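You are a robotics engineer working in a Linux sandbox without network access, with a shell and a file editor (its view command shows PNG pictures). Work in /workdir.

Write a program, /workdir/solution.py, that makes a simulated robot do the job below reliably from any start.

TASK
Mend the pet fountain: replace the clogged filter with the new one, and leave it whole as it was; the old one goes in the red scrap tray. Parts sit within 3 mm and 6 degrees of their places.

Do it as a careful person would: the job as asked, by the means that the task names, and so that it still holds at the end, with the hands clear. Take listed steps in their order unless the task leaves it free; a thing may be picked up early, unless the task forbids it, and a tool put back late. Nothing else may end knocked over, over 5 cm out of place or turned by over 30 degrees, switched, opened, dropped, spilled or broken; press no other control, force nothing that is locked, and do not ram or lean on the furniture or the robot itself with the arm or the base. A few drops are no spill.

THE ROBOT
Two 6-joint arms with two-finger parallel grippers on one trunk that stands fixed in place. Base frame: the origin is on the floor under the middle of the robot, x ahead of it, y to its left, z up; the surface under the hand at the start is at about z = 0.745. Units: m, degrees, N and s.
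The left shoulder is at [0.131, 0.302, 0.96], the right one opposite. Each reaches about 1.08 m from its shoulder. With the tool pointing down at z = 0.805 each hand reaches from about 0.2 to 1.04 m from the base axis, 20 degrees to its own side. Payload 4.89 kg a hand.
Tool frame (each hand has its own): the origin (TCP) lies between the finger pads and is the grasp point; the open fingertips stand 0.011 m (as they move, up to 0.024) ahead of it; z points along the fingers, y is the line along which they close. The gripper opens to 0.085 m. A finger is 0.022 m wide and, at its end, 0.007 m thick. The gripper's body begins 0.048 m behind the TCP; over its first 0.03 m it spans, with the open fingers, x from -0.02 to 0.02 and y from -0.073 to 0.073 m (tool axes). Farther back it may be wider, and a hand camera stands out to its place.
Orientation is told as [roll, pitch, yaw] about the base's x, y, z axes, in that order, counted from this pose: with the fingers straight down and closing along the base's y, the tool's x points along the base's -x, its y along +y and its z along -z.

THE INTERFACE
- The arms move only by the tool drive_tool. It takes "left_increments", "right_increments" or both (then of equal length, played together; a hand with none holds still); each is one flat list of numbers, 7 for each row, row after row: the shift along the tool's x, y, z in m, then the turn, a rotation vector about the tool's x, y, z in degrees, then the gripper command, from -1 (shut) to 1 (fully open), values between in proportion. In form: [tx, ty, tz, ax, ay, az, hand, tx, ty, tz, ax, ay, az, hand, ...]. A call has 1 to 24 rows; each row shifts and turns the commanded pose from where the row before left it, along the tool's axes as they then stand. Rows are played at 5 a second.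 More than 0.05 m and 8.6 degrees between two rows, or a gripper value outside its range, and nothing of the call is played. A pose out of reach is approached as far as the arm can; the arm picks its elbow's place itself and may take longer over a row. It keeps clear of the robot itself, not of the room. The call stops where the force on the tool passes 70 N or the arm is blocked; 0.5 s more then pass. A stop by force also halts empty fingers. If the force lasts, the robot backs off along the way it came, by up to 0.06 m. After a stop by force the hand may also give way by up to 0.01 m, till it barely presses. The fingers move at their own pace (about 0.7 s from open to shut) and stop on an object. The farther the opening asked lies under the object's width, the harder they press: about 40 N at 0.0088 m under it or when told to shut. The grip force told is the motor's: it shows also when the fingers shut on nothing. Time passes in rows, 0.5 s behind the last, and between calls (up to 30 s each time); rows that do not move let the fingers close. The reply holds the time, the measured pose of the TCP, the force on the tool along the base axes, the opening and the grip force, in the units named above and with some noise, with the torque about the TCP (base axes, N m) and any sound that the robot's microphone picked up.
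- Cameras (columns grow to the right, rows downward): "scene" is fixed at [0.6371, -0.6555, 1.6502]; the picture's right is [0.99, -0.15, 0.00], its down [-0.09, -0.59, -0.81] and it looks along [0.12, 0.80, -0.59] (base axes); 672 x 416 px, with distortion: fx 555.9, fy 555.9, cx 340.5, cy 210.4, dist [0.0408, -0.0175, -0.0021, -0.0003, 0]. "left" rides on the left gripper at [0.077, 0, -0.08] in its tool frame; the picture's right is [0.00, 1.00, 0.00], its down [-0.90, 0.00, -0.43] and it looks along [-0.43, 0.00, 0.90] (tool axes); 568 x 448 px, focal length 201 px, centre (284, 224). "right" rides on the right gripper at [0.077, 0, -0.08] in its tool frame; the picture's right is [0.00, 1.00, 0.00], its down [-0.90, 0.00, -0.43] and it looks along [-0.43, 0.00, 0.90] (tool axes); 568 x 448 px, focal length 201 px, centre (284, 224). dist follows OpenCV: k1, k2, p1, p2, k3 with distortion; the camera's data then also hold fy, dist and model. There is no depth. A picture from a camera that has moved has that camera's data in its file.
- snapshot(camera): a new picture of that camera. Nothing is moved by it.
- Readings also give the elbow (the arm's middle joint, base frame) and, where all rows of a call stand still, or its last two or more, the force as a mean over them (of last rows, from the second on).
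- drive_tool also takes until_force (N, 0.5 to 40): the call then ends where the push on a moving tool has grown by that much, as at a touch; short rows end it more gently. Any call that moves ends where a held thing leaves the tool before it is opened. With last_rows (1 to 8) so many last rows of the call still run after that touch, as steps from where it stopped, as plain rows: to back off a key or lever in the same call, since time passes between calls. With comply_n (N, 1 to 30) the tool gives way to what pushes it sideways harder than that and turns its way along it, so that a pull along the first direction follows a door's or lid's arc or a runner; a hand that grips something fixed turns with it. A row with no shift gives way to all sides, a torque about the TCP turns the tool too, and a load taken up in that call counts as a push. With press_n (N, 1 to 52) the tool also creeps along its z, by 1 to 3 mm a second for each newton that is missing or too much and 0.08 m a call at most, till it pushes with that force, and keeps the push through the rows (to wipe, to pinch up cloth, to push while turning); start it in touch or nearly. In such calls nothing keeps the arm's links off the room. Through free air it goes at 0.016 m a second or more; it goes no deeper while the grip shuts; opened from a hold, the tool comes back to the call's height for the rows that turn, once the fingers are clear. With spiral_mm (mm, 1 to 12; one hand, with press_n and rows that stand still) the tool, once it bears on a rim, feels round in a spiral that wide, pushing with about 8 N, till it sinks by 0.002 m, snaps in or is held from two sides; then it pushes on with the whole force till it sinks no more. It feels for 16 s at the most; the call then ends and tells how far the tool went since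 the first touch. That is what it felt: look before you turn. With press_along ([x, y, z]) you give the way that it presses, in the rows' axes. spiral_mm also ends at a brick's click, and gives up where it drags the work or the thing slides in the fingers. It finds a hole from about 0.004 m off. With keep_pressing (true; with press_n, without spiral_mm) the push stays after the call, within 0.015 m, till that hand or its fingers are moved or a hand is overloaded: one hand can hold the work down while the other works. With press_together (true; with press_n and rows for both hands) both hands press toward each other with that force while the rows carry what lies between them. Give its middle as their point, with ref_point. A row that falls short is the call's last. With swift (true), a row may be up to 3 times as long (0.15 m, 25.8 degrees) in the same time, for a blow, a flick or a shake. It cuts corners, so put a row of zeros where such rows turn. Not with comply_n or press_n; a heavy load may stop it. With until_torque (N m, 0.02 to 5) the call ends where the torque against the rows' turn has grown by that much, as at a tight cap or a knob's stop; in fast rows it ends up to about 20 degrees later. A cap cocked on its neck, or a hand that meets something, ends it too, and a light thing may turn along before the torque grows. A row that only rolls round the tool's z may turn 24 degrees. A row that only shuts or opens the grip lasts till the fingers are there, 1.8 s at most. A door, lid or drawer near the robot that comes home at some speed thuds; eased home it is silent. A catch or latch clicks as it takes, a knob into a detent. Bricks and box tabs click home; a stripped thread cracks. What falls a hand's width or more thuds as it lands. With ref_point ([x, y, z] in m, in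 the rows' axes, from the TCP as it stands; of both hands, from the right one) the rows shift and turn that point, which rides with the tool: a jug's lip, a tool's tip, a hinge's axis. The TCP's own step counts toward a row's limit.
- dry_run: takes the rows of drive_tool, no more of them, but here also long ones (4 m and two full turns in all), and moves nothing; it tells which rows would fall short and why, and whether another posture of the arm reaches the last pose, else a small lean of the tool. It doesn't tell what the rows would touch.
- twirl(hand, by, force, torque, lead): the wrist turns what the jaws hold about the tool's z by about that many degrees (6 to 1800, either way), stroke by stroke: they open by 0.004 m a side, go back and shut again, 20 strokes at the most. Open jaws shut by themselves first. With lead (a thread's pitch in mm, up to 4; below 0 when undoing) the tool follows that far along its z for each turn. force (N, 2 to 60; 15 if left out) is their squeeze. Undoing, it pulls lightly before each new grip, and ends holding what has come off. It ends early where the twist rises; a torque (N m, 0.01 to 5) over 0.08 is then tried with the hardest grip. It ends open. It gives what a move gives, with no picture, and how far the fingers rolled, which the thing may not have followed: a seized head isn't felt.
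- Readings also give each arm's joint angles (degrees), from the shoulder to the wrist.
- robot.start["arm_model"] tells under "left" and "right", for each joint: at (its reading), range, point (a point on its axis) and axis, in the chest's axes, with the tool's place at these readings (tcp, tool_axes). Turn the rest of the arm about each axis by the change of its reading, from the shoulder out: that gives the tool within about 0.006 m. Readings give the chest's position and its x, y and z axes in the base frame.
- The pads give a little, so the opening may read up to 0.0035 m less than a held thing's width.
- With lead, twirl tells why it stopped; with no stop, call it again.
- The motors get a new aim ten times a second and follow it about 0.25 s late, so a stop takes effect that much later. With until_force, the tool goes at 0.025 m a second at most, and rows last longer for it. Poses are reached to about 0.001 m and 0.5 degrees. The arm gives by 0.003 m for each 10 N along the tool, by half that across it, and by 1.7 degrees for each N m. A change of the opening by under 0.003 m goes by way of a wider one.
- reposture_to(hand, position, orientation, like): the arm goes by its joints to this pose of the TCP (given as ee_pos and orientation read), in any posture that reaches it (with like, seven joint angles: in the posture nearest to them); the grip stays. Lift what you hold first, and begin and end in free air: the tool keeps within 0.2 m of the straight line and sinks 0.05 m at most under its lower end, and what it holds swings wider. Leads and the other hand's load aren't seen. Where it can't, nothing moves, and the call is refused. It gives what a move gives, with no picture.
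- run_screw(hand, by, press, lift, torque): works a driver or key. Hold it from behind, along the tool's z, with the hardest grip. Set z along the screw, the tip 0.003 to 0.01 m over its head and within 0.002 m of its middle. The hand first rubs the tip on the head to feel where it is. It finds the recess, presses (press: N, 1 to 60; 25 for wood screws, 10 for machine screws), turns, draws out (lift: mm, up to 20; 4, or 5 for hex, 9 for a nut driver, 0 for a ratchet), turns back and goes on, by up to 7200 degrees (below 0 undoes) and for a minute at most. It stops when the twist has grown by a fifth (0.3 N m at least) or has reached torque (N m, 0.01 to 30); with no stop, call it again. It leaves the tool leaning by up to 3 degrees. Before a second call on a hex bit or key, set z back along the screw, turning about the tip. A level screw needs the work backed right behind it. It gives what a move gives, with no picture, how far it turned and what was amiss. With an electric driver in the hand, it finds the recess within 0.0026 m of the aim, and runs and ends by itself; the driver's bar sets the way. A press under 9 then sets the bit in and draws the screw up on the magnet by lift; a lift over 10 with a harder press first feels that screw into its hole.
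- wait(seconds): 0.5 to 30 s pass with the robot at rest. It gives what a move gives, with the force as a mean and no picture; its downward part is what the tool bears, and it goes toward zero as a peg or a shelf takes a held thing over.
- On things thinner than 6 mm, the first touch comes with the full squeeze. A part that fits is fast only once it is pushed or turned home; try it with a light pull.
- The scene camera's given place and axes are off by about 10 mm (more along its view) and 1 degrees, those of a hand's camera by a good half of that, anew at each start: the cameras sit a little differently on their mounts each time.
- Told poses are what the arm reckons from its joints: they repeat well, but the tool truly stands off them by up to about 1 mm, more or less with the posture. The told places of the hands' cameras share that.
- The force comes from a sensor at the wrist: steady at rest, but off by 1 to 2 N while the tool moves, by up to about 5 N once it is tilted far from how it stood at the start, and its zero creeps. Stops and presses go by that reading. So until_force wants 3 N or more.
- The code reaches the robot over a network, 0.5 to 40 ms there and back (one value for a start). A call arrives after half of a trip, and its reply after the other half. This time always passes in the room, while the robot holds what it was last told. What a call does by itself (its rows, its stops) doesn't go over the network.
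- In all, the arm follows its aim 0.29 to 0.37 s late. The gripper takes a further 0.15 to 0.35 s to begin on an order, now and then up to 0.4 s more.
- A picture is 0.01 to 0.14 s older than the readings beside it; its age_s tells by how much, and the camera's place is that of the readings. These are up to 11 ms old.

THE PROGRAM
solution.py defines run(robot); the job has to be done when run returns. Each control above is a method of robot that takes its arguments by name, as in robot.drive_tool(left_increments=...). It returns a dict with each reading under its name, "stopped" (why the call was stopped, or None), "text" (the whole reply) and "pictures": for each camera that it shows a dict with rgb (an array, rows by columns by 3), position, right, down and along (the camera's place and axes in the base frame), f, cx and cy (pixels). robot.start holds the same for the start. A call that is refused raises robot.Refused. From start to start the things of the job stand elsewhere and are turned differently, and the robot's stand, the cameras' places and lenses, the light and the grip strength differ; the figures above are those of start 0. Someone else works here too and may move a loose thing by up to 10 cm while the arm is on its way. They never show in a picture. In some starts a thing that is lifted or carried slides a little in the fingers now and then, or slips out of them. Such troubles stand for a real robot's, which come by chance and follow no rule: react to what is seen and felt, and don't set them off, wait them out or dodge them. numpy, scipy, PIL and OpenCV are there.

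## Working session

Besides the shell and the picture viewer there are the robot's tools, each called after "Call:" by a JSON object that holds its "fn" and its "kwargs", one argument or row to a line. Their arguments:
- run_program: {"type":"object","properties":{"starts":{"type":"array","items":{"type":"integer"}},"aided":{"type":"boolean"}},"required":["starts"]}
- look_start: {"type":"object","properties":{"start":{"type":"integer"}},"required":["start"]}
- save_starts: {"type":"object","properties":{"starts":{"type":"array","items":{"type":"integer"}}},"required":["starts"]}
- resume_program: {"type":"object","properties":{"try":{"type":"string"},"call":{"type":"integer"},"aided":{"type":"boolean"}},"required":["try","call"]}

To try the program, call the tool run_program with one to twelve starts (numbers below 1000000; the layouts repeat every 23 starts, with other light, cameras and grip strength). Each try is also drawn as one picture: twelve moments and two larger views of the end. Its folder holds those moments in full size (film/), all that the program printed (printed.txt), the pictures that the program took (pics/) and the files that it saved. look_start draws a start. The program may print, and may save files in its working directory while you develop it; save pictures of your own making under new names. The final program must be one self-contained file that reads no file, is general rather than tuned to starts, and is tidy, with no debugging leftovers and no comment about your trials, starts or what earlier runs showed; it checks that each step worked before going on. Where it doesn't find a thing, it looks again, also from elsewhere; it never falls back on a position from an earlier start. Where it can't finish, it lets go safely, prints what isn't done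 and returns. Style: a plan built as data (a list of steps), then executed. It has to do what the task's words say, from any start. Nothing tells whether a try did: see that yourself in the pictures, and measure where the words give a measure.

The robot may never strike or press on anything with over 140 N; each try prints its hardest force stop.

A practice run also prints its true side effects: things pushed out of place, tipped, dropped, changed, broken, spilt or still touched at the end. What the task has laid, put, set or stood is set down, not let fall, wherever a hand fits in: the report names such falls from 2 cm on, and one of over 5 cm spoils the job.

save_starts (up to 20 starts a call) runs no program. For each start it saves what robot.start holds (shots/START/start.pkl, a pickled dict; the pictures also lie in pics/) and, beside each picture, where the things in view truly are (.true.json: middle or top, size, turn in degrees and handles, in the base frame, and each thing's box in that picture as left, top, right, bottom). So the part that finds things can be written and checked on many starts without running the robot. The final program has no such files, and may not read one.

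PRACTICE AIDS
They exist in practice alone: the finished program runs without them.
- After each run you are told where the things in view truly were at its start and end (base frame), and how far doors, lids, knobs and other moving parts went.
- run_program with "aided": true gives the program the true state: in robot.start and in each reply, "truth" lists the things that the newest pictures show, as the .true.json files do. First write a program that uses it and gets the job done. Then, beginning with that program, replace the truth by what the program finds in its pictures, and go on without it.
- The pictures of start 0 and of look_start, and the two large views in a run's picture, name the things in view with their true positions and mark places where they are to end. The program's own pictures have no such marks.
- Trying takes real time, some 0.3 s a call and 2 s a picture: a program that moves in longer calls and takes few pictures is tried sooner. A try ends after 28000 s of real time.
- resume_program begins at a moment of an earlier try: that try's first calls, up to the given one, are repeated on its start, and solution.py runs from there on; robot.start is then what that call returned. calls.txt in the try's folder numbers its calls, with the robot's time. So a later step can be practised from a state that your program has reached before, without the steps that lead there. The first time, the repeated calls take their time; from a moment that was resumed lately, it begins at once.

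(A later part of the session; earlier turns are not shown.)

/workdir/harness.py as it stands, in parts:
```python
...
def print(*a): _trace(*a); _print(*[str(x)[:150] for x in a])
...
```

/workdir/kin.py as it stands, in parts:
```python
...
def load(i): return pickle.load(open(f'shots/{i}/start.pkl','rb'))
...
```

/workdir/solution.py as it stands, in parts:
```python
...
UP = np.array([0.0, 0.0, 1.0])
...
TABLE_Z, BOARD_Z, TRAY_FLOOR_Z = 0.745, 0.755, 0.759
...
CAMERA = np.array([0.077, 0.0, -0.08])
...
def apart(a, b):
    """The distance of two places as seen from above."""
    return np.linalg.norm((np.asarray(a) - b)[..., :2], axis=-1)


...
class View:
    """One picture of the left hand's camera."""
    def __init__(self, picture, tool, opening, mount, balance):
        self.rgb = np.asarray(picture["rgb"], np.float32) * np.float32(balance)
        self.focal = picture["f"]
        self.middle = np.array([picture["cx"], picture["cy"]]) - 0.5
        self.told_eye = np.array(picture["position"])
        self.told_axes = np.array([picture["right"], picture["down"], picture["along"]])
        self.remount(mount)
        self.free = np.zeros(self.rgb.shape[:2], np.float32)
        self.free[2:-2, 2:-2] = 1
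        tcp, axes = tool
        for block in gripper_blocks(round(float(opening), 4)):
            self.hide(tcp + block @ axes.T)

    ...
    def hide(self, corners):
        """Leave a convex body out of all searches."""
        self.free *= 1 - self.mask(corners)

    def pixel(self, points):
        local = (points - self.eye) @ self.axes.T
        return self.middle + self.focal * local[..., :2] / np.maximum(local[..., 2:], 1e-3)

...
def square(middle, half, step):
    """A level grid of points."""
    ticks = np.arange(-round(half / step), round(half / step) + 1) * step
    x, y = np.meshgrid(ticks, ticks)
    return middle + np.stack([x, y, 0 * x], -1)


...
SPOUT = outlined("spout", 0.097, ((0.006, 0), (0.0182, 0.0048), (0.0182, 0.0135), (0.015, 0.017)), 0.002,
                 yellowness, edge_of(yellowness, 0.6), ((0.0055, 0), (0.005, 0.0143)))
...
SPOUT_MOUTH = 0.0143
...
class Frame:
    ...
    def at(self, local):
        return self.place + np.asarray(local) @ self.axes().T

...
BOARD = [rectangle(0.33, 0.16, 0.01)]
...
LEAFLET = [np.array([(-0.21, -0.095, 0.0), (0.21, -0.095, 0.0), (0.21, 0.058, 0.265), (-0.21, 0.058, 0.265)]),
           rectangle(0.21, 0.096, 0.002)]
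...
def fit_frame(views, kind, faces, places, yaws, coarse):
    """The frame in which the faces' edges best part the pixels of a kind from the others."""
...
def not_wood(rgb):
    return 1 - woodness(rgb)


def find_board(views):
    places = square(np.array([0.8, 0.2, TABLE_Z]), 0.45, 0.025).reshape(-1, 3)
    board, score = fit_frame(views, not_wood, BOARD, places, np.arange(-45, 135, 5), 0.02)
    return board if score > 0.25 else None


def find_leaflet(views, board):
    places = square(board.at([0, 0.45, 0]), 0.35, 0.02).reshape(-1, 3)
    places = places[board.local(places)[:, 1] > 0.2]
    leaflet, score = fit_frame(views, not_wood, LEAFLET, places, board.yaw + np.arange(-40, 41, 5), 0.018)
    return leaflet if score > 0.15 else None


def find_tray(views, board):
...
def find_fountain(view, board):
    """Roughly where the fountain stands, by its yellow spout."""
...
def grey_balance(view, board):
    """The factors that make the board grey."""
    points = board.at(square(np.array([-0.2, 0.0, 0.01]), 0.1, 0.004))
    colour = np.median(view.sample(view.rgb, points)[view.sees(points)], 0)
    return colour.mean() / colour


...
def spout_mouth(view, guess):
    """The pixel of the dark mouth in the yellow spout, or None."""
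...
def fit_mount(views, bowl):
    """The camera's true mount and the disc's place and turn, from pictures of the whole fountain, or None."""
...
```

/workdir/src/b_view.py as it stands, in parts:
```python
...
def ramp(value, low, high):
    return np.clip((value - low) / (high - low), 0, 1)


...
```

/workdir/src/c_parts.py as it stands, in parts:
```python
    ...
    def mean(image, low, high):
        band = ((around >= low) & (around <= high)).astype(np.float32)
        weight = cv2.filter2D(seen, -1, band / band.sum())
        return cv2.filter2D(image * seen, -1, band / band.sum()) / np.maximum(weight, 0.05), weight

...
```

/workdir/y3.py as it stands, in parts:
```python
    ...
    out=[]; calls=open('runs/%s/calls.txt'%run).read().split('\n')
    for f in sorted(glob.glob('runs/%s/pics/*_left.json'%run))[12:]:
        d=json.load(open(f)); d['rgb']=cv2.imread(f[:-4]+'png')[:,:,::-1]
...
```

Call:
{"fn": "run_program", "kwargs": {
  "starts": [194,195,196,197,198,199,200,201,202,204,207,226]
}}

```text
start 194: the program ran to its end; ended at 329 s after 228 calls; force stops 0; side effects: none; picture: runs/041_start194/film.png
truly, at the start (base frame, m): new filter middle [0.829, -0.027, 0.764], turned -26.0 degrees; drinking disc middle [0.884, 0.233, 0.815], turned 45.0 degrees; blue fountain dome middle [0.884, 0.233, 0.837], turned 45.0 degrees; yellow spout middle [0.884, 0.233, 0.86], turned 45.0 degrees; pet scrap top [1.085, 0.414, 0.759], turned 45.0 degrees; pet fountain leaflet middle [0.691, 0.455, 0.878], turned 45.0 degrees
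truly, at the end (base frame, m): drinking disc middle [0.885, 0.233, 0.815], turned 45.0 degrees; blue fountain dome middle [0.885, 0.233, 0.837], turned 46.0 degrees; yellow spout middle [0.884, 0.233, 0.86], turned 43.0 degrees; clogged filter middle [1.068, 0.399, 0.768], turned 47.0 degrees; pet scrap top [1.084, 0.414, 0.759], turned 45.0 degrees
The fountain is whole, with the new filter; the clogged one lies in the scrap tray.

start 195: the program ran to its end; ended at 320 s after 209 calls; force stops 0; side effects: none; picture: runs/041_start195/film.png
truly, at the start (base frame, m): new filter middle [0.667, 0.021, 0.764], turned 55.0 degrees; drinking disc middle [0.884, 0.233, 0.815], turned 45.0 degrees; blue fountain dome middle [0.884, 0.233, 0.837], turned 45.0 degrees; yellow spout middle [0.884, 0.233, 0.86], turned 45.0 degrees; pet scrap top [1.085, 0.414, 0.759], turned 45.0 degrees
truly, at the end (base frame, m): drinking disc middle [0.884, 0.234, 0.815], turned 45.0 degrees; blue fountain dome middle [0.884, 0.233, 0.837], turned 44.0 degrees; yellow spout middle [0.884, 0.233, 0.86], turned 49.0 degrees; clogged filter middle [1.068, 0.4, 0.768], turned 50.0 degrees; pet scrap top [1.084, 0.415, 0.759], turned 45.0 degrees
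Again: survey the table and calibrate the camera, as the camera couldn't be calibrated.
The fountain is whole, with the new filter; the clogged one lies in the scrap tray.

start 196: the program ran to its end; ended at 324 s after 230 calls; force stops 0; side effects: none; picture: runs/041_start196/film.png
truly, at the start (base frame, m): new filter middle [0.728, -0.066, 0.764], turned -82.0 degrees; drinking disc middle [0.884, 0.233, 0.815], turned 45.0 degrees; blue fountain dome middle [0.884, 0.233, 0.837], turned 45.0 degrees; yellow spout middle [0.884, 0.233, 0.86], turned 45.0 degrees; pet scrap top [1.085, 0.414, 0.759], turned 45.0 degrees
truly, at the end (base frame, m): drinking disc middle [0.884, 0.233, 0.815], turned 43.0 degrees; blue fountain dome middle [0.884, 0.234, 0.837], turned 44.0 degrees; yellow spout middle [0.884, 0.233, 0.86], turned 44.0 degrees; clogged filter middle [1.069, 0.4, 0.768], turned 49.0 degrees; pet scrap top [1.084, 0.415, 0.759], turned 45.0 degrees
The fountain is whole, with the new filter; the clogged one lies in the scrap tray.

start 197: the program ran to its end; ended at 309 s after 211 calls; force stops 0; side effects: none; picture: runs/041_start197/film.png
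truly, at the start (base frame, m): new filter middle [0.709, 0.122, 0.764], turned -22.0 degrees; drinking disc middle [0.884, 0.233, 0.815], turned 45.0 degrees; blue fountain dome middle [0.884, 0.233, 0.837], turned 45.0 degrees; yellow spout middle [0.884, 0.233, 0.86], turned 45.0 degrees; pet scrap top [1.085, 0.414, 0.759], turned 45.0 degrees
truly, at the end (base frame, m): drinking disc middle [0.884, 0.234, 0.815], turned 43.0 degrees; blue fountain dome middle [0.884, 0.233, 0.837], turned 43.0 degrees; yellow spout middle [0.884, 0.233, 0.86], turned 48.0 degrees; clogged filter middle [1.07, 0.398, 0.768], turned 50.0 degrees; pet scrap top [1.085, 0.414, 0.759], turned 45.0 degrees
Again: fit the cage, as it slipped out of the fingers.
The fountain is whole, with the new filter; the clogged one lies in the scrap tray.

start 198: the program ran to its end; ended at 307 s after 207 calls; force stops 0; side effects: none; picture: runs/041_start198/film.png
truly, at the start (base frame, m): new filter middle [0.815, -0.024, 0.764], turned -122.0 degrees; drinking disc middle [0.919, 0.198, 0.815], turned 45.0 degrees; blue fountain dome middle [0.919, 0.198, 0.837], turned 45.0 degrees; yellow spout middle [0.919, 0.198, 0.86], turned 45.0 degrees; pet scrap top [1.121, 0.379, 0.759], turned 45.0 degrees
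truly, at the end (base frame, m): drinking disc middle [0.919, 0.198, 0.815], turned 45.0 degrees; blue fountain dome middle [0.92, 0.198, 0.837], turned 44.0 degrees; yellow spout middle [0.919, 0.198, 0.86], turned 45.0 degrees; clogged filter middle [1.103, 0.364, 0.768], turned 47.0 degrees; pet scrap top [1.119, 0.38, 0.759], turned 45.0 degrees
Again: fit the new filter, as the new filter has moved.
The fountain is whole, with the new filter; the clogged one lies in the scrap tray.

start 199: the program ran to its end; ended at 282 s after 196 calls; force stops 0; side effects: none; picture: runs/041_start199/film.png
truly, at the start (base frame, m): new filter middle [0.825, -0.023, 0.764], turned 101.0 degrees; drinking disc middle [0.884, 0.233, 0.815], turned 45.0 degrees; blue fountain dome middle [0.884, 0.233, 0.837], turned 45.0 degrees; yellow spout middle [0.884, 0.233, 0.86], turned 45.0 degrees; pet scrap top [1.085, 0.414, 0.759], turned 45.0 degrees
truly, at the end (base frame, m): drinking disc middle [0.884, 0.233, 0.815], turned 45.0 degrees; blue fountain dome middle [0.884, 0.233, 0.837], turned 45.0 degrees; yellow spout middle [0.884, 0.233, 0.86], turned 46.0 degrees; clogged filter middle [1.068, 0.398, 0.768], turned 50.0 degrees; pet scrap top [1.085, 0.414, 0.759], turned 45.0 degrees
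The fountain is whole, with the new filter; the clogged one lies in the scrap tray.

start 200: the program ran to its end; ended at 387 s after 260 calls; force stops 0; side effects: none; picture: runs/041_start200/film.png
truly, at the start (base frame, m): new filter middle [0.641, -0.026, 0.754], turned -72.0 degrees; drinking disc middle [0.884, 0.233, 0.815], turned 45.0 degrees; blue fountain dome middle [0.884, 0.233, 0.837], turned 45.0 degrees; yellow spout middle [0.884, 0.233, 0.86], turned 45.0 degrees; pet scrap top [1.085, 0.414, 0.759], turned 45.0 degrees
truly, at the end (base frame, m): drinking disc middle [0.885, 0.233, 0.815], turned 44.0 degrees; blue fountain dome middle [0.884, 0.232, 0.837], turned 45.0 degrees; yellow spout middle [0.884, 0.233, 0.86], turned 44.0 degrees; clogged filter middle [1.067, 0.4, 0.768], turned 47.0 degrees; pet scrap top [1.084, 0.415, 0.759], turned 45.0 degrees
The fountain is whole, with the new filter; the clogged one lies in the scrap tray.

start 201: the program ran to its end; ended at 305 s after 204 calls; force stops 0; side effects: none; picture: runs/041_start201/film.png
truly, at the start (base frame, m): new filter middle [0.762, 0.039, 0.764], turned -144.0 degrees; drinking disc middle [0.884, 0.233, 0.815], turned 45.0 degrees; blue fountain dome middle [0.884, 0.233, 0.837], turned 45.0 degrees; yellow spout middle [0.884, 0.233, 0.86], turned 45.0 degrees; pet scrap top [1.085, 0.414, 0.759], turned 45.0 degrees; pet fountain leaflet middle [0.68, 0.467, 0.878], turned 56.0 degrees
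truly, at the end (base frame, m): drinking disc middle [0.884, 0.234, 0.815], turned 44.0 degrees; blue fountain dome middle [0.884, 0.233, 0.837], turned 44.0 degrees; yellow spout middle [0.884, 0.233, 0.86], turned 47.0 degrees; clogged filter middle [1.069, 0.4, 0.768], turned 51.0 degrees; pet scrap top [1.084, 0.415, 0.759], turned 45.0 degrees
The fountain is whole, with the new filter; the clogged one lies in the scrap tray.

start 202: the program ran to its end; ended at 385 s after 261 calls; force stops 0; side effects: none; picture: runs/041_start202/film.png
truly, at the start (base frame, m): new filter middle [0.671, 0.091, 0.764], turned -131.0 degrees; drinking disc middle [0.884, 0.233, 0.815], turned 45.0 degrees; blue fountain dome middle [0.884, 0.233, 0.837], turned 45.0 degrees; yellow spout middle [0.884, 0.233, 0.86], turned 45.0 degrees; pet scrap top [1.085, 0.414, 0.759], turned 45.0 degrees; pet fountain leaflet middle [0.692, 0.452, 0.878], turned 49.0 degrees
truly, at the end (base frame, m): drinking disc middle [0.884, 0.234, 0.815], turned 16.0 degrees; blue fountain dome middle [0.884, 0.233, 0.837], turned 44.0 degrees; yellow spout middle [0.884, 0.233, 0.86], turned 44.0 degrees; clogged filter middle [1.07, 0.398, 0.768], turned 50.0 degrees; pet scrap top [1.085, 0.414, 0.759], turned 45.0 degrees
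Again: fit the disc, as the disc has moved.
The fountain is whole, with the new filter; the clogged one lies in the scrap tray.

start 204: the program ran to its end; ended at 322 s after 228 calls; force stops 0; side effects: none; picture: runs/041_start204/film.png
truly, at the start (base frame, m): new filter middle [0.764, -0.048, 0.764], turned -66.0 degrees; drinking disc middle [0.884, 0.233, 0.815], turned 45.0 degrees; blue fountain dome middle [0.884, 0.233, 0.837], turned 45.0 degrees; yellow spout middle [0.884, 0.233, 0.86], turned 45.0 degrees; pet scrap top [1.085, 0.414, 0.759], turned 45.0 degrees; pet fountain leaflet middle [0.684, 0.434, 0.878], turned 41.0 degrees
truly, at the end (base frame, m): drinking disc middle [0.884, 0.234, 0.815], turned 43.0 degrees; blue fountain dome middle [0.884, 0.233, 0.837], turned 42.0 degrees; yellow spout middle [0.884, 0.233, 0.86], turned 44.0 degrees; clogged filter middle [1.069, 0.402, 0.768], turned 50.0 degrees; pet scrap top [1.084, 0.415, 0.759], turned 45.0 degrees
The fountain is whole, with the new filter; the clogged one lies in the scrap tray.

start 207: the program ran to its end; ended at 274 s after 205 calls; force stops 0; side effects: none; picture: runs/041_start207/film.png
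truly, at the start (base frame, m): new filter middle [0.508, 0.173, 0.754], turned -21.0 degrees; drinking disc middle [0.742, 0.445, 0.815], turned 45.0 degrees; blue fountain dome middle [0.742, 0.445, 0.837], turned 45.0 degrees; yellow spout middle [0.742, 0.445, 0.86], turned 45.0 degrees; pet scrap top [0.944, 0.626, 0.759], turned 45.0 degrees
truly, at the end (base frame, m): drinking disc middle [0.742, 0.446, 0.815], turned 46.0 degrees; blue fountain dome middle [0.743, 0.445, 0.837], turned 46.0 degrees; yellow spout middle [0.742, 0.446, 0.86], turned 49.0 degrees; clogged filter middle [0.929, 0.611, 0.768], turned 53.0 degrees; pet scrap top [0.944, 0.626, 0.759], turned 45.0 degrees
The fountain is whole, with the new filter; the clogged one lies in the scrap tray.

start 226: the program ran to its end; ended at 336 s after 239 calls; force stops 0; side effects: none; picture: runs/041_start226/film.png
truly, at the start (base frame, m): new filter middle [0.636, 0.09, 0.764], turned 40.0 degrees; drinking disc middle [0.849, 0.339, 0.815], turned 45.0 degrees; blue fountain dome middle [0.849, 0.339, 0.837], turned 45.0 degrees; yellow spout middle [0.849, 0.339, 0.86], turned 45.0 degrees; pet scrap top [1.05, 0.52, 0.759], turned 45.0 degrees; pet fountain leaflet middle [0.671, 0.566, 0.878], turned 34.0 degrees
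truly, at the end (base frame, m): drinking disc middle [0.849, 0.34, 0.815], turned 45.0 degrees; blue fountain dome middle [0.849, 0.339, 0.837], turned 44.0 degrees; yellow spout middle [0.848, 0.339, 0.86], turned 44.0 degrees; clogged filter middle [1.034, 0.505, 0.768], turned 49.0 degrees; pet scrap top [1.049, 0.52, 0.759], turned 45.0 degrees
Again: fit the new filter, as it slipped out of the fingers.
The fountain is whole, with the new filter; the clogged one lies in the scrap tray.
```

```bash
cd /workdir && cp solution.py final_041.py && cat > y5.py <<'EOF'
import sys,json,glob,numpy as np,cv2
import solution as S
from solution import *
run='runs/041_start195'; fs=sorted(glob.glob(run+'/pics/*_left.json'))[1:21]
def view(f,bal=1.0):
    d=json.load(open(f)); d['rgb']=cv2.imread(f[:-4]+'png')[:,:,::-1]
    r,dn,al=(np.array(d[k]) for k in('right','down','along')); z=-0.43*dn+0.9*al; z/=np.linalg.norm(z); ax=np.stack([np.cross(r,z),r,z],1)
    return View(d,(np.array(d['position'])-ax@CAMERA,ax),0.085,np.zeros(6),bal)
ims=[]
for f in fs:
    im=cv2.resize(cv2.imread(f[:-4]+'png'),None,fx=0.45,fy=0.45,interpolation=cv2.INTER_AREA); cv2.putText(im,f[-13:-10],(3,14),0,0.5,(255,0,255),1); ims.append(im)
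cv2.imwrite('my/c195.png',np.vstack([np.hstack(ims[i:i+5]) for i in range(0,20,5)]))
print([f[-13:-10] for f in fs])
for i0 in (0,9):
    v=view(fs[i0]); b=find_board([v]); 
    if not b: print(i0,'no board'); continue
    lf=find_leaflet([v],b); bal=grey_balance(v,b); v.rgb*=bal; v.hide(lf.at(np.vstack(LEAFLET))); bowl=find_fountain(v,b); print(i0,b,lf,bowl,bal)
    V=[view(f,bal) for f in fs[i0+1:i0+9]]
    for w in V: w.hide(lf.at(np.vstack(LEAFLET)))
    mouth=bowl+(SPOUT.seat+SPOUT_MOUTH)*UP
    print([None if (p:=spout_mouth(w,mouth)) is None else (p.round(0).tolist(),w.pixel(np.array([0.884,0.233,0.866])).round(0).tolist()) for w in V])
    _m=S.match_holes; last=[]
    def mh(view,dots,pose,slack):
        r=_m(view,dots,pose,slack)
        if slack==0.001: last.append((int(r[0].sum()),r[2]))
        return r
    S.match_holes=mh; print(fit_mount(V,bowl),last, sum(a for a,_ in last)/24/max(len(last),1)); S.match_holes=_m
EOF
python y5.py
```

```text
['005', '007', '012', '015', '017', '019', '022', '024', '027', '029', '031', '034', '036', '039', '043', '057', '059', '062', '064', '066']
0 Frame(place=array([0.75569399, 0.57265338, 0.745     ]), yaw=43.08979913962207) Frame(place=array([0.53984512, 0.8187236 , 0.745     ]), yaw=44.38198871718173) None [1.0389438  0.99594975 0.9676631 ]Traceback (most recent call last):
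  File "/workdir/y5.py", line 20, in <module>
    mouth=bowl+(SPOUT.seat+SPOUT_MOUTH)*UP
          ~~~~^~~~~~~~~~~~~~~~~~~~~~~~~~~~
TypeError: unsupported operand type(s) for +: 'NoneType' and 'float'
```

View /workdir/runs/041_start202/film.png

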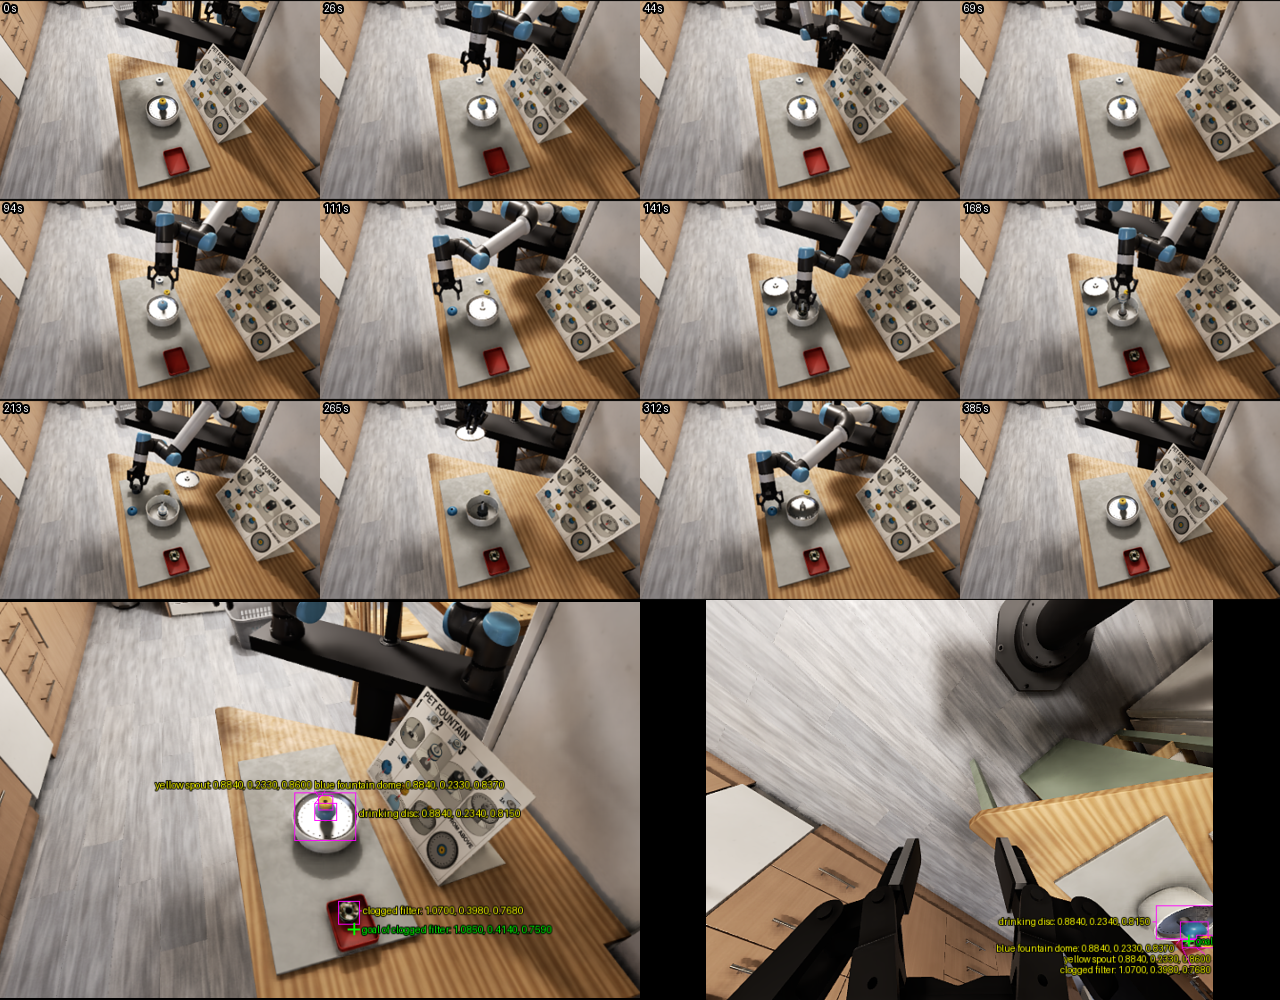

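View /workdir/my/c195.png

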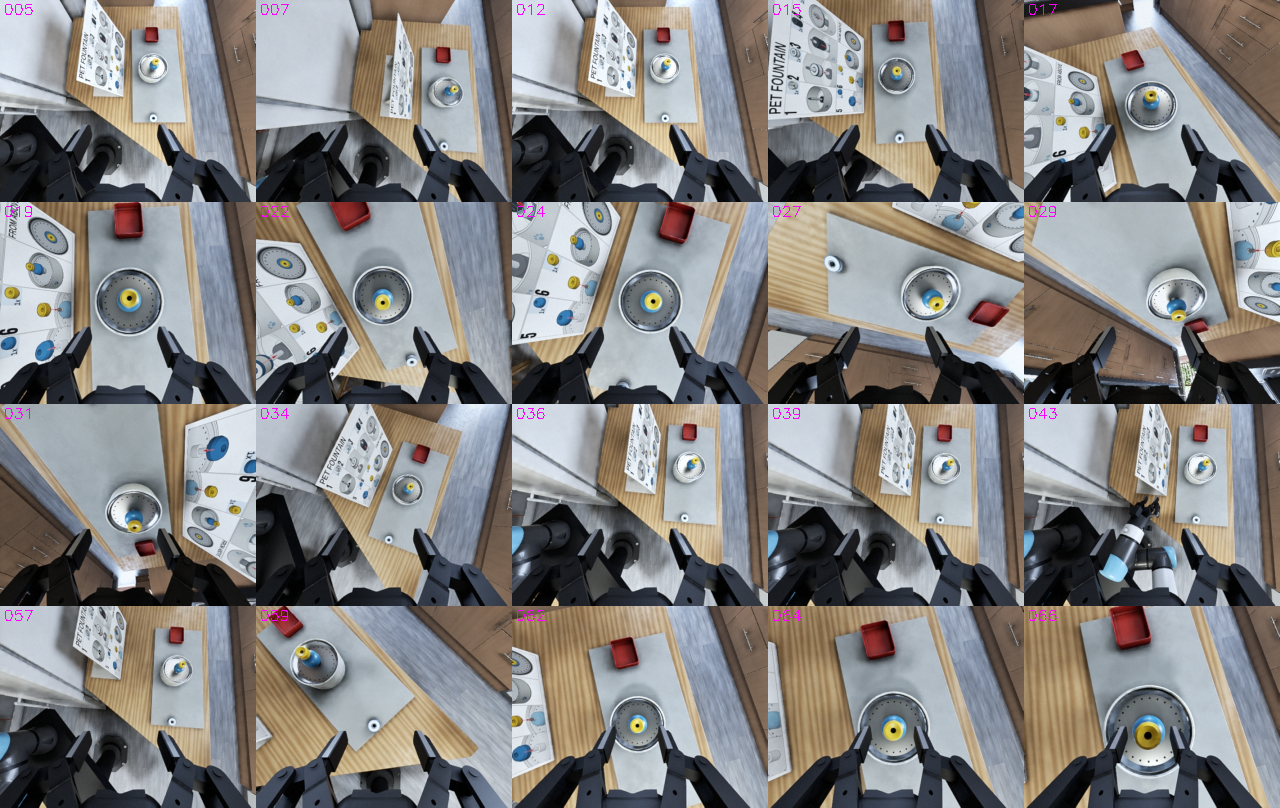

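View /workdir/runs/041_start195/pics/005_left.png

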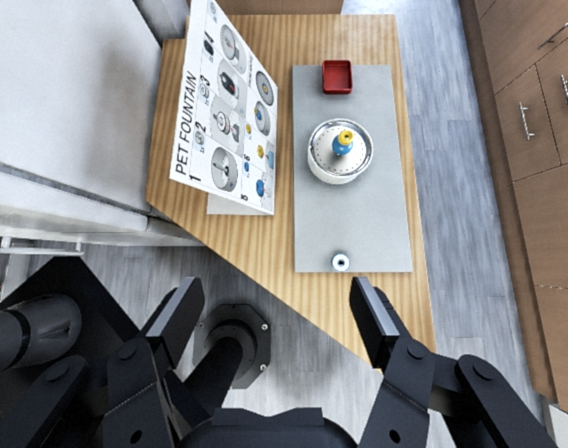

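```bash
cd /workdir && cat > y6.py <<'EOF'
import sys,json,glob,numpy as np,cv2
import solution as S
from solution import *
def view(f,bal=1.0):
    d=json.load(open(f)); d['rgb']=cv2.imread(f[:-4]+'png')[:,:,::-1]
    r,dn,al=(np.array(d[k]) for k in('right','down','along')); z=-0.43*dn+0.9*al; z/=np.linalg.norm(z); ax=np.stack([np.cross(r,z),r,z],1)
    return View(d,(np.array(d['position'])-ax@CAMERA,ax),0.085,np.zeros(6),bal)
def firsts():
    seen=set()
    for r in sorted(glob.glob('runs/0*')):
        n=int(r.split('start')[1])
        if int(r[5:8])>=28 and r[5:8]!='035' and n not in seen:
            seen.add(n); yield n,sorted(glob.glob(r+'/pics/*_left.json'))[1]
def truth(n):
    k=n%23
    return np.array({8:(0.919,0.198),14:(0.919,0.198),19:(0.849,0.339),0:(0.742,0.445)}.get(k,(0.884,0.233))+(0,))+[0.025,-0.024,0.745]
if __name__=='__main__':
  for n,f in list(firsts())[int(sys.argv[1])::2]:
    v=view(f); places=square(np.array([0.8,0.2,TABLE_Z]),0.45,0.025).reshape(-1,3); near=apart(places,truth(n))<0.1
    (b,s),(b2,s2)=(fit_frame([v],not_wood,BOARD,p,np.arange(-45,135,5),0.02) for p in (places[near],places[~near]))
    a=find_board([v])
    print(n,'true %.2f false %.2f'%(s,s2),b2.place[:2].round(2),round(b2.yaw),'err',round(1000*apart(b.place,truth(n))),'picked',a and round(1000*apart(a.place,b.place)))
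EOF
(OMP_NUM_THREADS=1 python y6.py 0 > /tmp/a.txt & OMP_NUM_THREADS=1 python y6.py 1 > /tmp/b.txt; wait); cat /tmp/a.txt /tmp/b.txt | awk '{print $3-$5, $0}' | sort -n | awk 'NR<=22 || NR%20==0'; cat /tmp/a.txt /tmp/b.txt | wc -l
python - <<'EOF'
from y6 import *
ims=[]
for f in ('005','007','012'):
    v=view('runs/041_start195/pics/%s_left.json'%f); ims.append(np.uint8(255*not_wood(v.rgb)))
    b=find_board([v]); print(f,b); lf=b and find_leaflet([v],b); print(lf)
    if lf: 
        bal=grey_balance(v,b); v.rgb*=bal; v.hide(lf.at(np.vstack(LEAFLET))); print(bal,find_fountain(v,b),find_tray([v],b))
cv2.imwrite('my/nw.png',np.hstack(ims[:2]))
EOF
```

```text
-0.05 110 true 0.31 false 0.36 [0.73 0.59] 49 err 27 picked 0
-0.02 171 true 0.38 false 0.40 [0.73 0.58] 43 err 8 picked 0
0 61 true 0.45 false 0.45 [0.92 0.22] 45 err 14 picked 0
0 92 true 0.65 false 0.65 [0.77 0.42] 45 err 4 picked 0
0.04 132 true 0.34 false 0.30 [0.84 0.12] 45 err 7 picked 0
0.04 158 true 0.37 false 0.33 [0.9  0.44] 134 err 5 picked 0
0.05 183 true 0.40 false 0.35 [0.85 0.14] 44 err 27 picked 0
0.05 194 true 0.38 false 0.33 [0.73 0.59] 45 err 19 picked 0
0.06 103 true 0.48 false 0.42 [0.9  0.45] -46 err 5 picked 0
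0.06 137 true 0.40 false 0.34 [0.84 0.13] 45 err 8 picked 0
0.06 68 true 0.39 false 0.33 [0.84 0.14] 45 err 13 picked 0
0.06 90 true 0.42 false 0.36 [0.84 0.13] 45 err 16 picked 0
0.07 115 true 0.42 false 0.35 [0.69 0.36] 46 err 23 picked 0
0.07 148 true 0.48 false 0.41 [0.72 0.59] 44 err 12 picked 0
0.07 149 true 0.44 false 0.37 [0.82 0.37] -46 err 5 picked 0
0.07 199 true 0.33 false 0.26 [0.85 0.13] 44 err 17 picked 0
0.07 85 true 0.39 false 0.32 [0.84 0.12] 45 err 17 picked 0
0.08 107 true 0.35 false 0.27 [0.78 0.63] 42 err 14 picked 0
0.08 109 true 0.36 false 0.28 [0.81 0.37] -44 err 8 picked 0
0.08 123 true 0.48 false 0.40 [0.89 0.11] 45 err 26 picked 0
0.08 166 true 0.41 false 0.33 [0.84 0.13] 46 err 3 picked 0
0.09 145 true 0.36 false 0.27 [0.89 0.45] -46 err 2 picked 0
0.16 203 true 0.42 false 0.26 [0.85 0.1 ] 134 err 3 picked 0
0.19 147 true 0.55 false 0.36 [0.85 0.15] 45 err 9 picked 0
0.21 64 true 0.59 false 0.38 [0.83 0.12] 45 err 9 picked 0
0.24 163 true 0.55 false 0.31 [0.86 0.17] 45 err 12 picked 0
0.28 169 true 0.56 false 0.28 [0.91 0.5 ] 46 err 9 picked 0
0.35 126 true 0.56 false 0.21 [0.84 0.4 ] -46 err 4 picked 0
149
005 Frame(place=array([0.75569399, 0.57265338, 0.745     ]), yaw=43.08979913962207)
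Frame(place=array([0.53984512, 0.8187236 , 0.745     ]), yaw=44.38198871718173)
[1.0389438  0.99594975 0.9676631 ] None Frame(place=array([1.06324029, 0.40127501, 0.745     ]), yaw=43.25038756393225)
007 Frame(place=array([0.8370237 , 0.48897752, 0.745     ]), yaw=43.6731383668424)
Frame(place=array([0.52983513, 0.81396765, 0.745     ]), yaw=44.862779612916526)
[1.0369594  0.9981667  0.96730024] None Frame(place=array([1.06269552, 0.41015429, 0.745     ]), yaw=44.970118271561944)
012 Frame(place=array([0.75531757, 0.57262033, 0.745     ]), yaw=43.050916568410216)
Frame(place=array([0.53953309, 0.81844864, 0.745     ]), yaw=44.24231025589293)
[1.0385587  0.99746966 0.9665661 ] None Frame(place=array([1.06242081, 0.40089529, 0.745     ]), yaw=43.20198487737941)
```

View /workdir/my/nw.png

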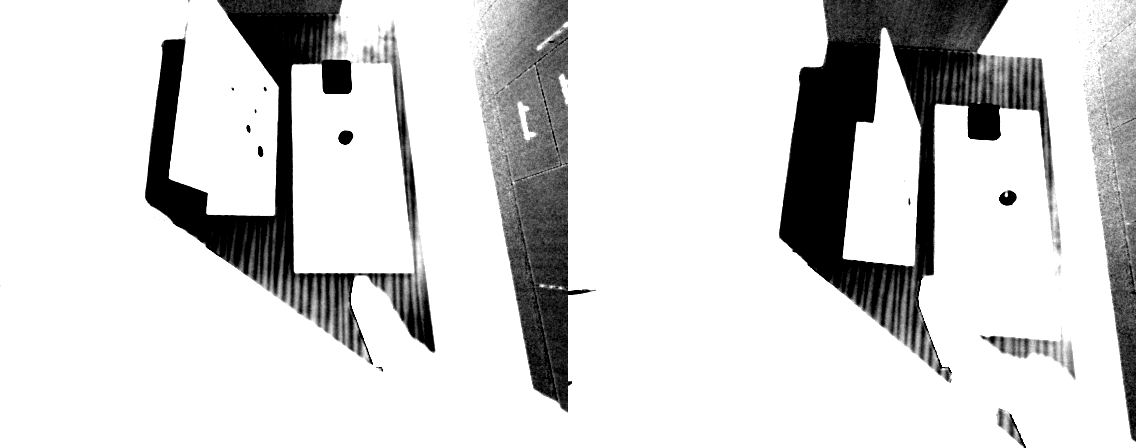

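```bash
cd /workdir && cat > y7.py <<'EOF'
from y6 import *
W=lambda c:(c[...,0]-c[...,2])/(c[...,0]+20)
K={'old':not_wood,'w0-30':lambda c:1-ramp(W(c),0,0.3),'w-10-40':lambda c:1-ramp(W(c),-0.1,0.4),'w5-25':lambda c:1-ramp(W(c),0.05,0.25)}
def rel(c):
    w=W(c); light=c.mean(-1); g=np.percentile(w[light>np.median(light)],25)
    return 1-ramp(w-g,0.08,0.25)
K['rel']=rel
P=square(np.array([0.8,0.2,TABLE_Z]),0.45,0.025).reshape(-1,3)
for n,f in list(firsts())[int(sys.argv[1])::2]:
    v=view(f); near=apart(P,truth(n))<0.07; out=[]
    for k,kind in K.items():
        b,s=fit_frame([v],kind,BOARD,P[near],np.arange(30,65,5),0.02)
        b2,s2=fit_frame([v],kind,BOARD,P[~near],np.arange(-45,135,5),0.02)
        if apart(b.place,b2.place)<0.03 and abs(b.yaw-b2.yaw)<8: s2=0
        out+= [s,s2,1000*apart(b.place,truth(n))]
    print(n,*np.round(out,3),flush=True)
EOF
(OMP_NUM_THREADS=1 timeout 560 python y7.py 0 > /tmp/a.txt & OMP_NUM_THREADS=1 timeout 560 python y7.py 1 > /tmp/b.txt; wait); python - <<'EOF'
import numpy as np
A=np.vstack([np.loadtxt('/tmp/a.txt'),np.loadtxt('/tmp/b.txt')]); print(len(A))
for i,k in enumerate(['old','w0-30','w-10-40','w5-25','rel']):
    s,f,e=A[:,1+3*i:4+3*i].T; r=f/s; o=np.argsort(-r)[:6]
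    print(k,'true min %.2f med %.2f'%(s.min(),np.median(s)),'ratio',[(int(A[j,0]),round(float(r[j]),2)) for j in o],'med %.2f'%np.median(r),'err max %.0f'%e.max(), '195:',A[A[:,0]==195][0,1+3*i:4+3*i])
EOF
```

```text
149
old true min 0.31 med 0.55 ratio [(171, 1.04), (158, 0.89), (183, 0.88), (132, 0.88), (194, 0.88), (103, 0.87)] med 0.62 err max 27 195: [ 0.476  0.351 13.432]
w0-30 true min 0.18 med 0.43 ratio [(103, 1.08), (158, 1.04), (148, 1.01), (171, 0.98), (149, 0.97), (204, 0.95)] med 0.59 err max 26 195: [ 0.504  0.283 12.618]
w-10-40 true min 0.19 med 0.33 ratio [(158, 1.05), (103, 0.96), (171, 0.96), (110, 0.91), (149, 0.9), (90, 0.9)] med 0.61 err max 27 195: [ 0.362  0.22  12.708]
w5-25 true min 0.17 med 0.48 ratio [(148, 1.06), (103, 1.05), (149, 1.02), (109, 0.99), (158, 0.98), (171, 0.93)] med 0.59 err max 25 195: [ 0.554  0.297 12.664]
rel true min 0.27 med 0.55 ratio [(171, 1.02), (109, 1.01), (103, 0.98), (158, 0.98), (149, 0.93), (181, 0.92)] med 0.59 err max 27 195: [ 0.505  0.259 10.836]
```

```bash
cd /workdir && md5sum solution.py final_041.py && wc -l src/*.py && cat src/d_scene.py
```

```text
b89fce1e2987ef085f1bd32261254ef6  solution.py
b89fce1e2987ef085f1bd32261254ef6  final_041.py
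   93 src/a_head.py
  244 src/b_view.py
  363 src/c_parts.py
  172 src/d_scene.py
  127 src/e_arm.py
  314 src/f_room.py
  539 src/g_job.py
 1852 total

# ---------------------------------------------------------------- finding the flat things

@dataclass
class Frame:
    """The place and turn of a thing that stands level."""
    place: np.ndarray
    yaw: float

    def axes(self):
        return np.stack([heading(self.yaw), heading(self.yaw + 90), UP], 1)

    def at(self, local):
        return self.place + np.asarray(local) @ self.axes().T

    def local(self, points):
        return (points - self.place) @ self.axes()

    def toward(self, goal, share):
        return Frame(self.place + share * (goal.place - self.place), self.yaw + share * (goal.yaw - self.yaw))


def rectangle(half_x, half_y, z):
    return np.array([(-half_x, -half_y, z), (half_x, -half_y, z), (half_x, half_y, z), (-half_x, half_y, z)])


# The faces of each thing in its own frame, which lies on the table.
BOARD = [rectangle(0.33, 0.16, 0.01)]
TRAY = [rectangle(0.055, 0.045, 0.032), rectangle(0.055, 0.045, 0.011)]
LEAFLET = [np.array([(-0.21, -0.095, 0.0), (0.21, -0.095, 0.0), (0.21, 0.058, 0.265), (-0.21, 0.058, 0.265)]),
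           rectangle(0.21, 0.096, 0.002)]


def edge_pairs(faces, margin):
    """Points just inside and just outside the edges of some rectangles."""
    pairs = []
    for corners in faces:
        for start, end in zip(corners, np.roll(corners, -1, 0)):
            out = (start + end) / 2 - corners.mean(0)
            out *= margin / np.linalg.norm(out)
            pairs += [(point - out, point + out) for point in np.linspace(start, end, 14)[1:-1]]
    return np.array(pairs)


def fit_frame(views, kind, faces, places, yaws, coarse):
    """The frame in which the faces' edges best part the pixels of a kind from the others."""
    def scorer(margin, blur):
        images = [cv2.GaussianBlur(kind(view.rgb), (0, 0), blur) for view in views]
        pairs = edge_pairs(faces, margin)

        def score(places, yaw):
            points = places[:, None] + Frame(np.zeros(3), yaw).at(pairs.reshape(-1, 3))
            total = 0
            for view, image in zip(views, images):
                value, seen = view.sample(image, points, cv2.INTER_LINEAR), view.sees(points)
                total += ((value[:, ::2] - value[:, 1::2]) * (seen[:, ::2] & seen[:, 1::2])).mean(1)
            return total / len(views)
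        return score

    rough = scorer(coarse, 2)
    scores = np.array([rough(places, yaw) for yaw in yaws])
    turn, spot = np.unravel_index(scores.argmax(), scores.shape)
    pose, steps = np.r_[places[spot, :2], yaws[turn]], [coarse / 2, coarse / 2, 2]
    for score in (rough, scorer(0.004, 1)):
        pose, worth = climb(lambda pose: score(at_height(pose, TABLE_Z)[None], pose[2])[0], pose, steps)
    return Frame(at_height(pose, TABLE_Z), float(pose[2])), worth


def not_wood(rgb):
    return 1 - woodness(rgb)


def find_board(views):
    places = square(np.array([0.8, 0.2, TABLE_Z]), 0.45, 0.025).reshape(-1, 3)
    board, score = fit_frame(views, not_wood, BOARD, places, np.arange(-45, 135, 5), 0.02)
    return board if score > 0.25 else None


def find_leaflet(views, board):
    places = square(board.at([0, 0.45, 0]), 0.35, 0.02).reshape(-1, 3)
    places = places[board.local(places)[:, 1] > 0.2]
    leaflet, score = fit_frame(views, not_wood, LEAFLET, places, board.yaw + np.arange(-40, 41, 5), 0.018)
    return leaflet if score > 0.15 else None


def find_tray(views, board):
    points = square(board.at([0, 0, 0.03]), 0.5, 0.005)
    red = sum(view.sample(redness(view.rgb), points) * view.sees(points) for view in views)
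    red = cv2.blur(red, (15, 15)) * (np.abs(board.local(points)[..., 1]) < 0.3)
    places = square(at_height(points[np.unravel_index(red.argmax(), red.shape)], TABLE_Z), 0.03, 0.006)
    tray, score = fit_frame(views, redness, TRAY, places.reshape(-1, 3), board.yaw + np.arange(-90, 90, 10), 0.008)
    return tray if score > 0.15 else None


def find_fountain(view, board):
    """Roughly where the fountain stands, by its yellow spout."""
    points = square(at_height(board.place, BOARD_Z + SPOUT.seat + SPOUT.height), 0.35, 0.002)
    yellow = cv2.GaussianBlur(view.sample(yellowness(view.rgb), points) * view.sees(points), (0, 0), 5)
    blue = cv2.blur(view.sample(blueness(view.rgb), points), (41, 41))
    score = yellow * (blue > 0.03) * (np.abs(board.local(points)[..., 1]) < 0.16)
    top = np.unravel_index(score.argmax(), score.shape)
    return at_height(points[top], BOARD_Z) if score[top] > 0.12 else None


def table_depth(views, board):
    """How far the table reaches behind the board's middle."""
    along, back = np.meshgrid(np.arange(-0.15, 0.3, 0.01), np.arange(0.3, 0.9, 0.004))
    points = board.at(np.stack([along, back, 0 * back], -1))
    seen = sum(view.sees(points) for view in views).sum(1)
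    wood = sum(view.sample(woodness(view.rgb), points) * view.sees(points) for view in views).sum(1)
    return float(back[np.cumsum(wood - 0.5 * seen).argmax(), 0])


def grey_balance(view, board):
    """The factors that make the board grey."""
    points = board.at(square(np.array([-0.2, 0.0, 0.01]), 0.1, 0.004))
    colour = np.median(view.sample(view.rgb, points)[view.sees(points)], 0)
    return colour.mean() / colour


# ---------------------------------------------------------------- calibrating the camera

def spout_mouth(view, guess):
    """The pixel of the dark mouth in the yellow spout, or None."""
    points = square(guess, 0.045, 0.001)
    yellow = cv2.GaussianBlur(view.sample(yellowness(view.rgb), points) * view.sees(points), (0, 0), 9)
    if yellow.max() < 0.2:
        return None
    points = square(points[np.unravel_index(yellow.argmax(), yellow.shape)], 0.012, 0.00025)
    red = view.sample(view.rgb, points)[..., 0].copy()
    pit = cv2.GaussianBlur(red, (0, 0), 20) - cv2.GaussianBlur(red, (0, 0), 10)
    return view.pixel(points[np.unravel_index(pit.argmax(), pit.shape)])


def adjust_mount(views, unknowns, mouths, holes, scale):
    """Fit the mount, the mouth's place and the disc's pose to these pixels; errors beyond the scale fade."""
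    def misfit(unknowns):
        for view in views:
            view.remount(unknowns[:6])
        errors = [0.3 * (view.pixel(unknowns[6:9]) - pixel) for view, pixel in mouths]
        errors += [view.pixel(disc_holes(unknowns[9:])[found]) - pixels for view, found, pixels in holes]
        errors = np.vstack(errors)
        faded = errors / np.sqrt(1 + (errors ** 2).sum(1, keepdims=True) / scale ** 2)
        return np.r_[unknowns[:3] * 40, unknowns[3:6] * 20, faded.ravel()]

    unknowns = least_squares(misfit, unknowns, x_scale="jac").x
    for view in views:
        view.remount(unknowns[:6])
    return unknowns


def fit_mount(views, bowl):
    """The camera's true mount and the disc's place and turn, from pictures of the whole fountain, or None."""
    def holes(pose, slack):
        return [(view, *match_holes(view, spots, pose, slack)[:2]) for view, spots in zip(views, dots)]

    def share_found(pose, slack):
        return np.mean([found.mean() for _, found, _ in holes(pose, slack)])

    dots, mouth = [dark_dots(view) for view in views], bowl + (SPOUT.seat + SPOUT_MOUTH) * UP
    mouths = [(view, pixel) for view in views if (pixel := spout_mouth(view, mouth)) is not None]
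    if len(mouths) < 5:
        return None
    unknowns = np.r_[np.zeros(6), mouth]
    for scale in (6, 3, 1.5, 0.7, 0.4):
        unknowns = adjust_mount(views, unknowns, mouths, [], scale)
    disc = unknowns[6:9] - (SPOUT.seat + SPOUT_MOUTH - DISC.seat) * UP
    poses = [np.r_[disc, turn, 0, 0] for turn in np.arange(0, 360 / HOLE_COUNT)]
    unknowns = np.r_[unknowns, max(poses, key=lambda pose: share_found(pose, 0.002))]
    for slack, scale in ((0.005, 3), (0.004, 1.5), (0.002, 0.6)):
        unknowns = adjust_mount(views, unknowns, mouths, holes(unknowns[9:], slack), scale)
    return (unknowns[:6], unknowns[9:12], unknowns[12]) if share_found(unknowns[9:], 0.001) > 0.62 else None
```

```bash
cd /workdir && cat y6.py; echo ------; cat y7.py; echo -----; cat build.sh; cat fn.sh
```

```text
import sys,json,glob,numpy as np,cv2
import solution as S
from solution import *
def view(f,bal=1.0):
    d=json.load(open(f)); d['rgb']=cv2.imread(f[:-4]+'png')[:,:,::-1]
    r,dn,al=(np.array(d[k]) for k in('right','down','along')); z=-0.43*dn+0.9*al; z/=np.linalg.norm(z); ax=np.stack([np.cross(r,z),r,z],1)
    return View(d,(np.array(d['position'])-ax@CAMERA,ax),0.085,np.zeros(6),bal)
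def firsts():
    seen=set()
    for r in sorted(glob.glob('runs/0*')):
        n=int(r.split('start')[1])
        if int(r[5:8])>=28 and r[5:8]!='035' and n not in seen:
            seen.add(n); yield n,sorted(glob.glob(r+'/pics/*_left.json'))[1]
def truth(n):
    k=n%23
    return np.array({8:(0.919,0.198),14:(0.919,0.198),19:(0.849,0.339),0:(0.742,0.445)}.get(k,(0.884,0.233))+(0,))+[0.025,-0.024,0.745]
if __name__=='__main__':
  for n,f in list(firsts())[int(sys.argv[1])::2]:
    v=view(f); places=square(np.array([0.8,0.2,TABLE_Z]),0.45,0.025).reshape(-1,3); near=apart(places,truth(n))<0.1
    (b,s),(b2,s2)=(fit_frame([v],not_wood,BOARD,p,np.arange(-45,135,5),0.02) for p in (places[near],places[~near]))
    a=find_board([v])
    print(n,'true %.2f false %.2f'%(s,s2),b2.place[:2].round(2),round(b2.yaw),'err',round(1000*apart(b.place,truth(n))),'picked',a and round(1000*apart(a.place,b.place)))
------
from y6 import *
W=lambda c:(c[...,0]-c[...,2])/(c[...,0]+20)
K={'old':not_wood,'w0-30':lambda c:1-ramp(W(c),0,0.3),'w-10-40':lambda c:1-ramp(W(c),-0.1,0.4),'w5-25':lambda c:1-ramp(W(c),0.05,0.25)}
def rel(c):
    w=W(c); light=c.mean(-1); g=np.percentile(w[light>np.median(light)],25)
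    return 1-ramp(w-g,0.08,0.25)
K['rel']=rel
P=square(np.array([0.8,0.2,TABLE_Z]),0.45,0.025).reshape(-1,3)
for n,f in list(firsts())[int(sys.argv[1])::2]:
    v=view(f); near=apart(P,truth(n))<0.07; out=[]
    for k,kind in K.items():
        b,s=fit_frame([v],kind,BOARD,P[near],np.arange(30,65,5),0.02)
        b2,s2=fit_frame([v],kind,BOARD,P[~near],np.arange(-45,135,5),0.02)
        if apart(b.place,b2.place)<0.03 and abs(b.yaw-b2.yaw)<8: s2=0
        out+= [s,s2,1000*apart(b.place,truth(n))]
    print(n,*np.round(out,3),flush=True)
-----
#!/bin/sh
# build.sh [dev [extra.py]]
cd /workdir; cat src/*.py > solution.py
[ "$1" = dev ] && cat $2 harness.py >> solution.py
python -c "import solution" && wc -l solution.py
t () 
{ 
    awk -v a=$2 -v b=$3 '{ if ($1 ~ /^[0-9]+$/) n=$1; if (n>=a && n<=b) print }' runs/$1/trace.txt | sed 's/array//g; s/np.float64//; s/stopped in row/STOP/; s/(left hand): the force on the tool changed.*//; s/  */ /g' | cut -c1-${4:-170}
}
ev(){ grep -n "SEEN\|Again\|Stopped\|!\|stopped in" runs/$1/trace.txt | grep -v "lower(\|slide_leaflet" | sed 's/array//g; s/np.float64//; s/stopped in row/STOP/; s/(left hand): the force on the tool changed[^!]*//; s/left hand out of reach, approached as far as the arm can//; s/(1 is at the shoulder)//; s/  */ /g; s/flip([a-z]*)\///; s/^[0-9]*://; s/w 0\.[0-9]* [0-9.]* //' | cut -c1-${2:-200}; }
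```

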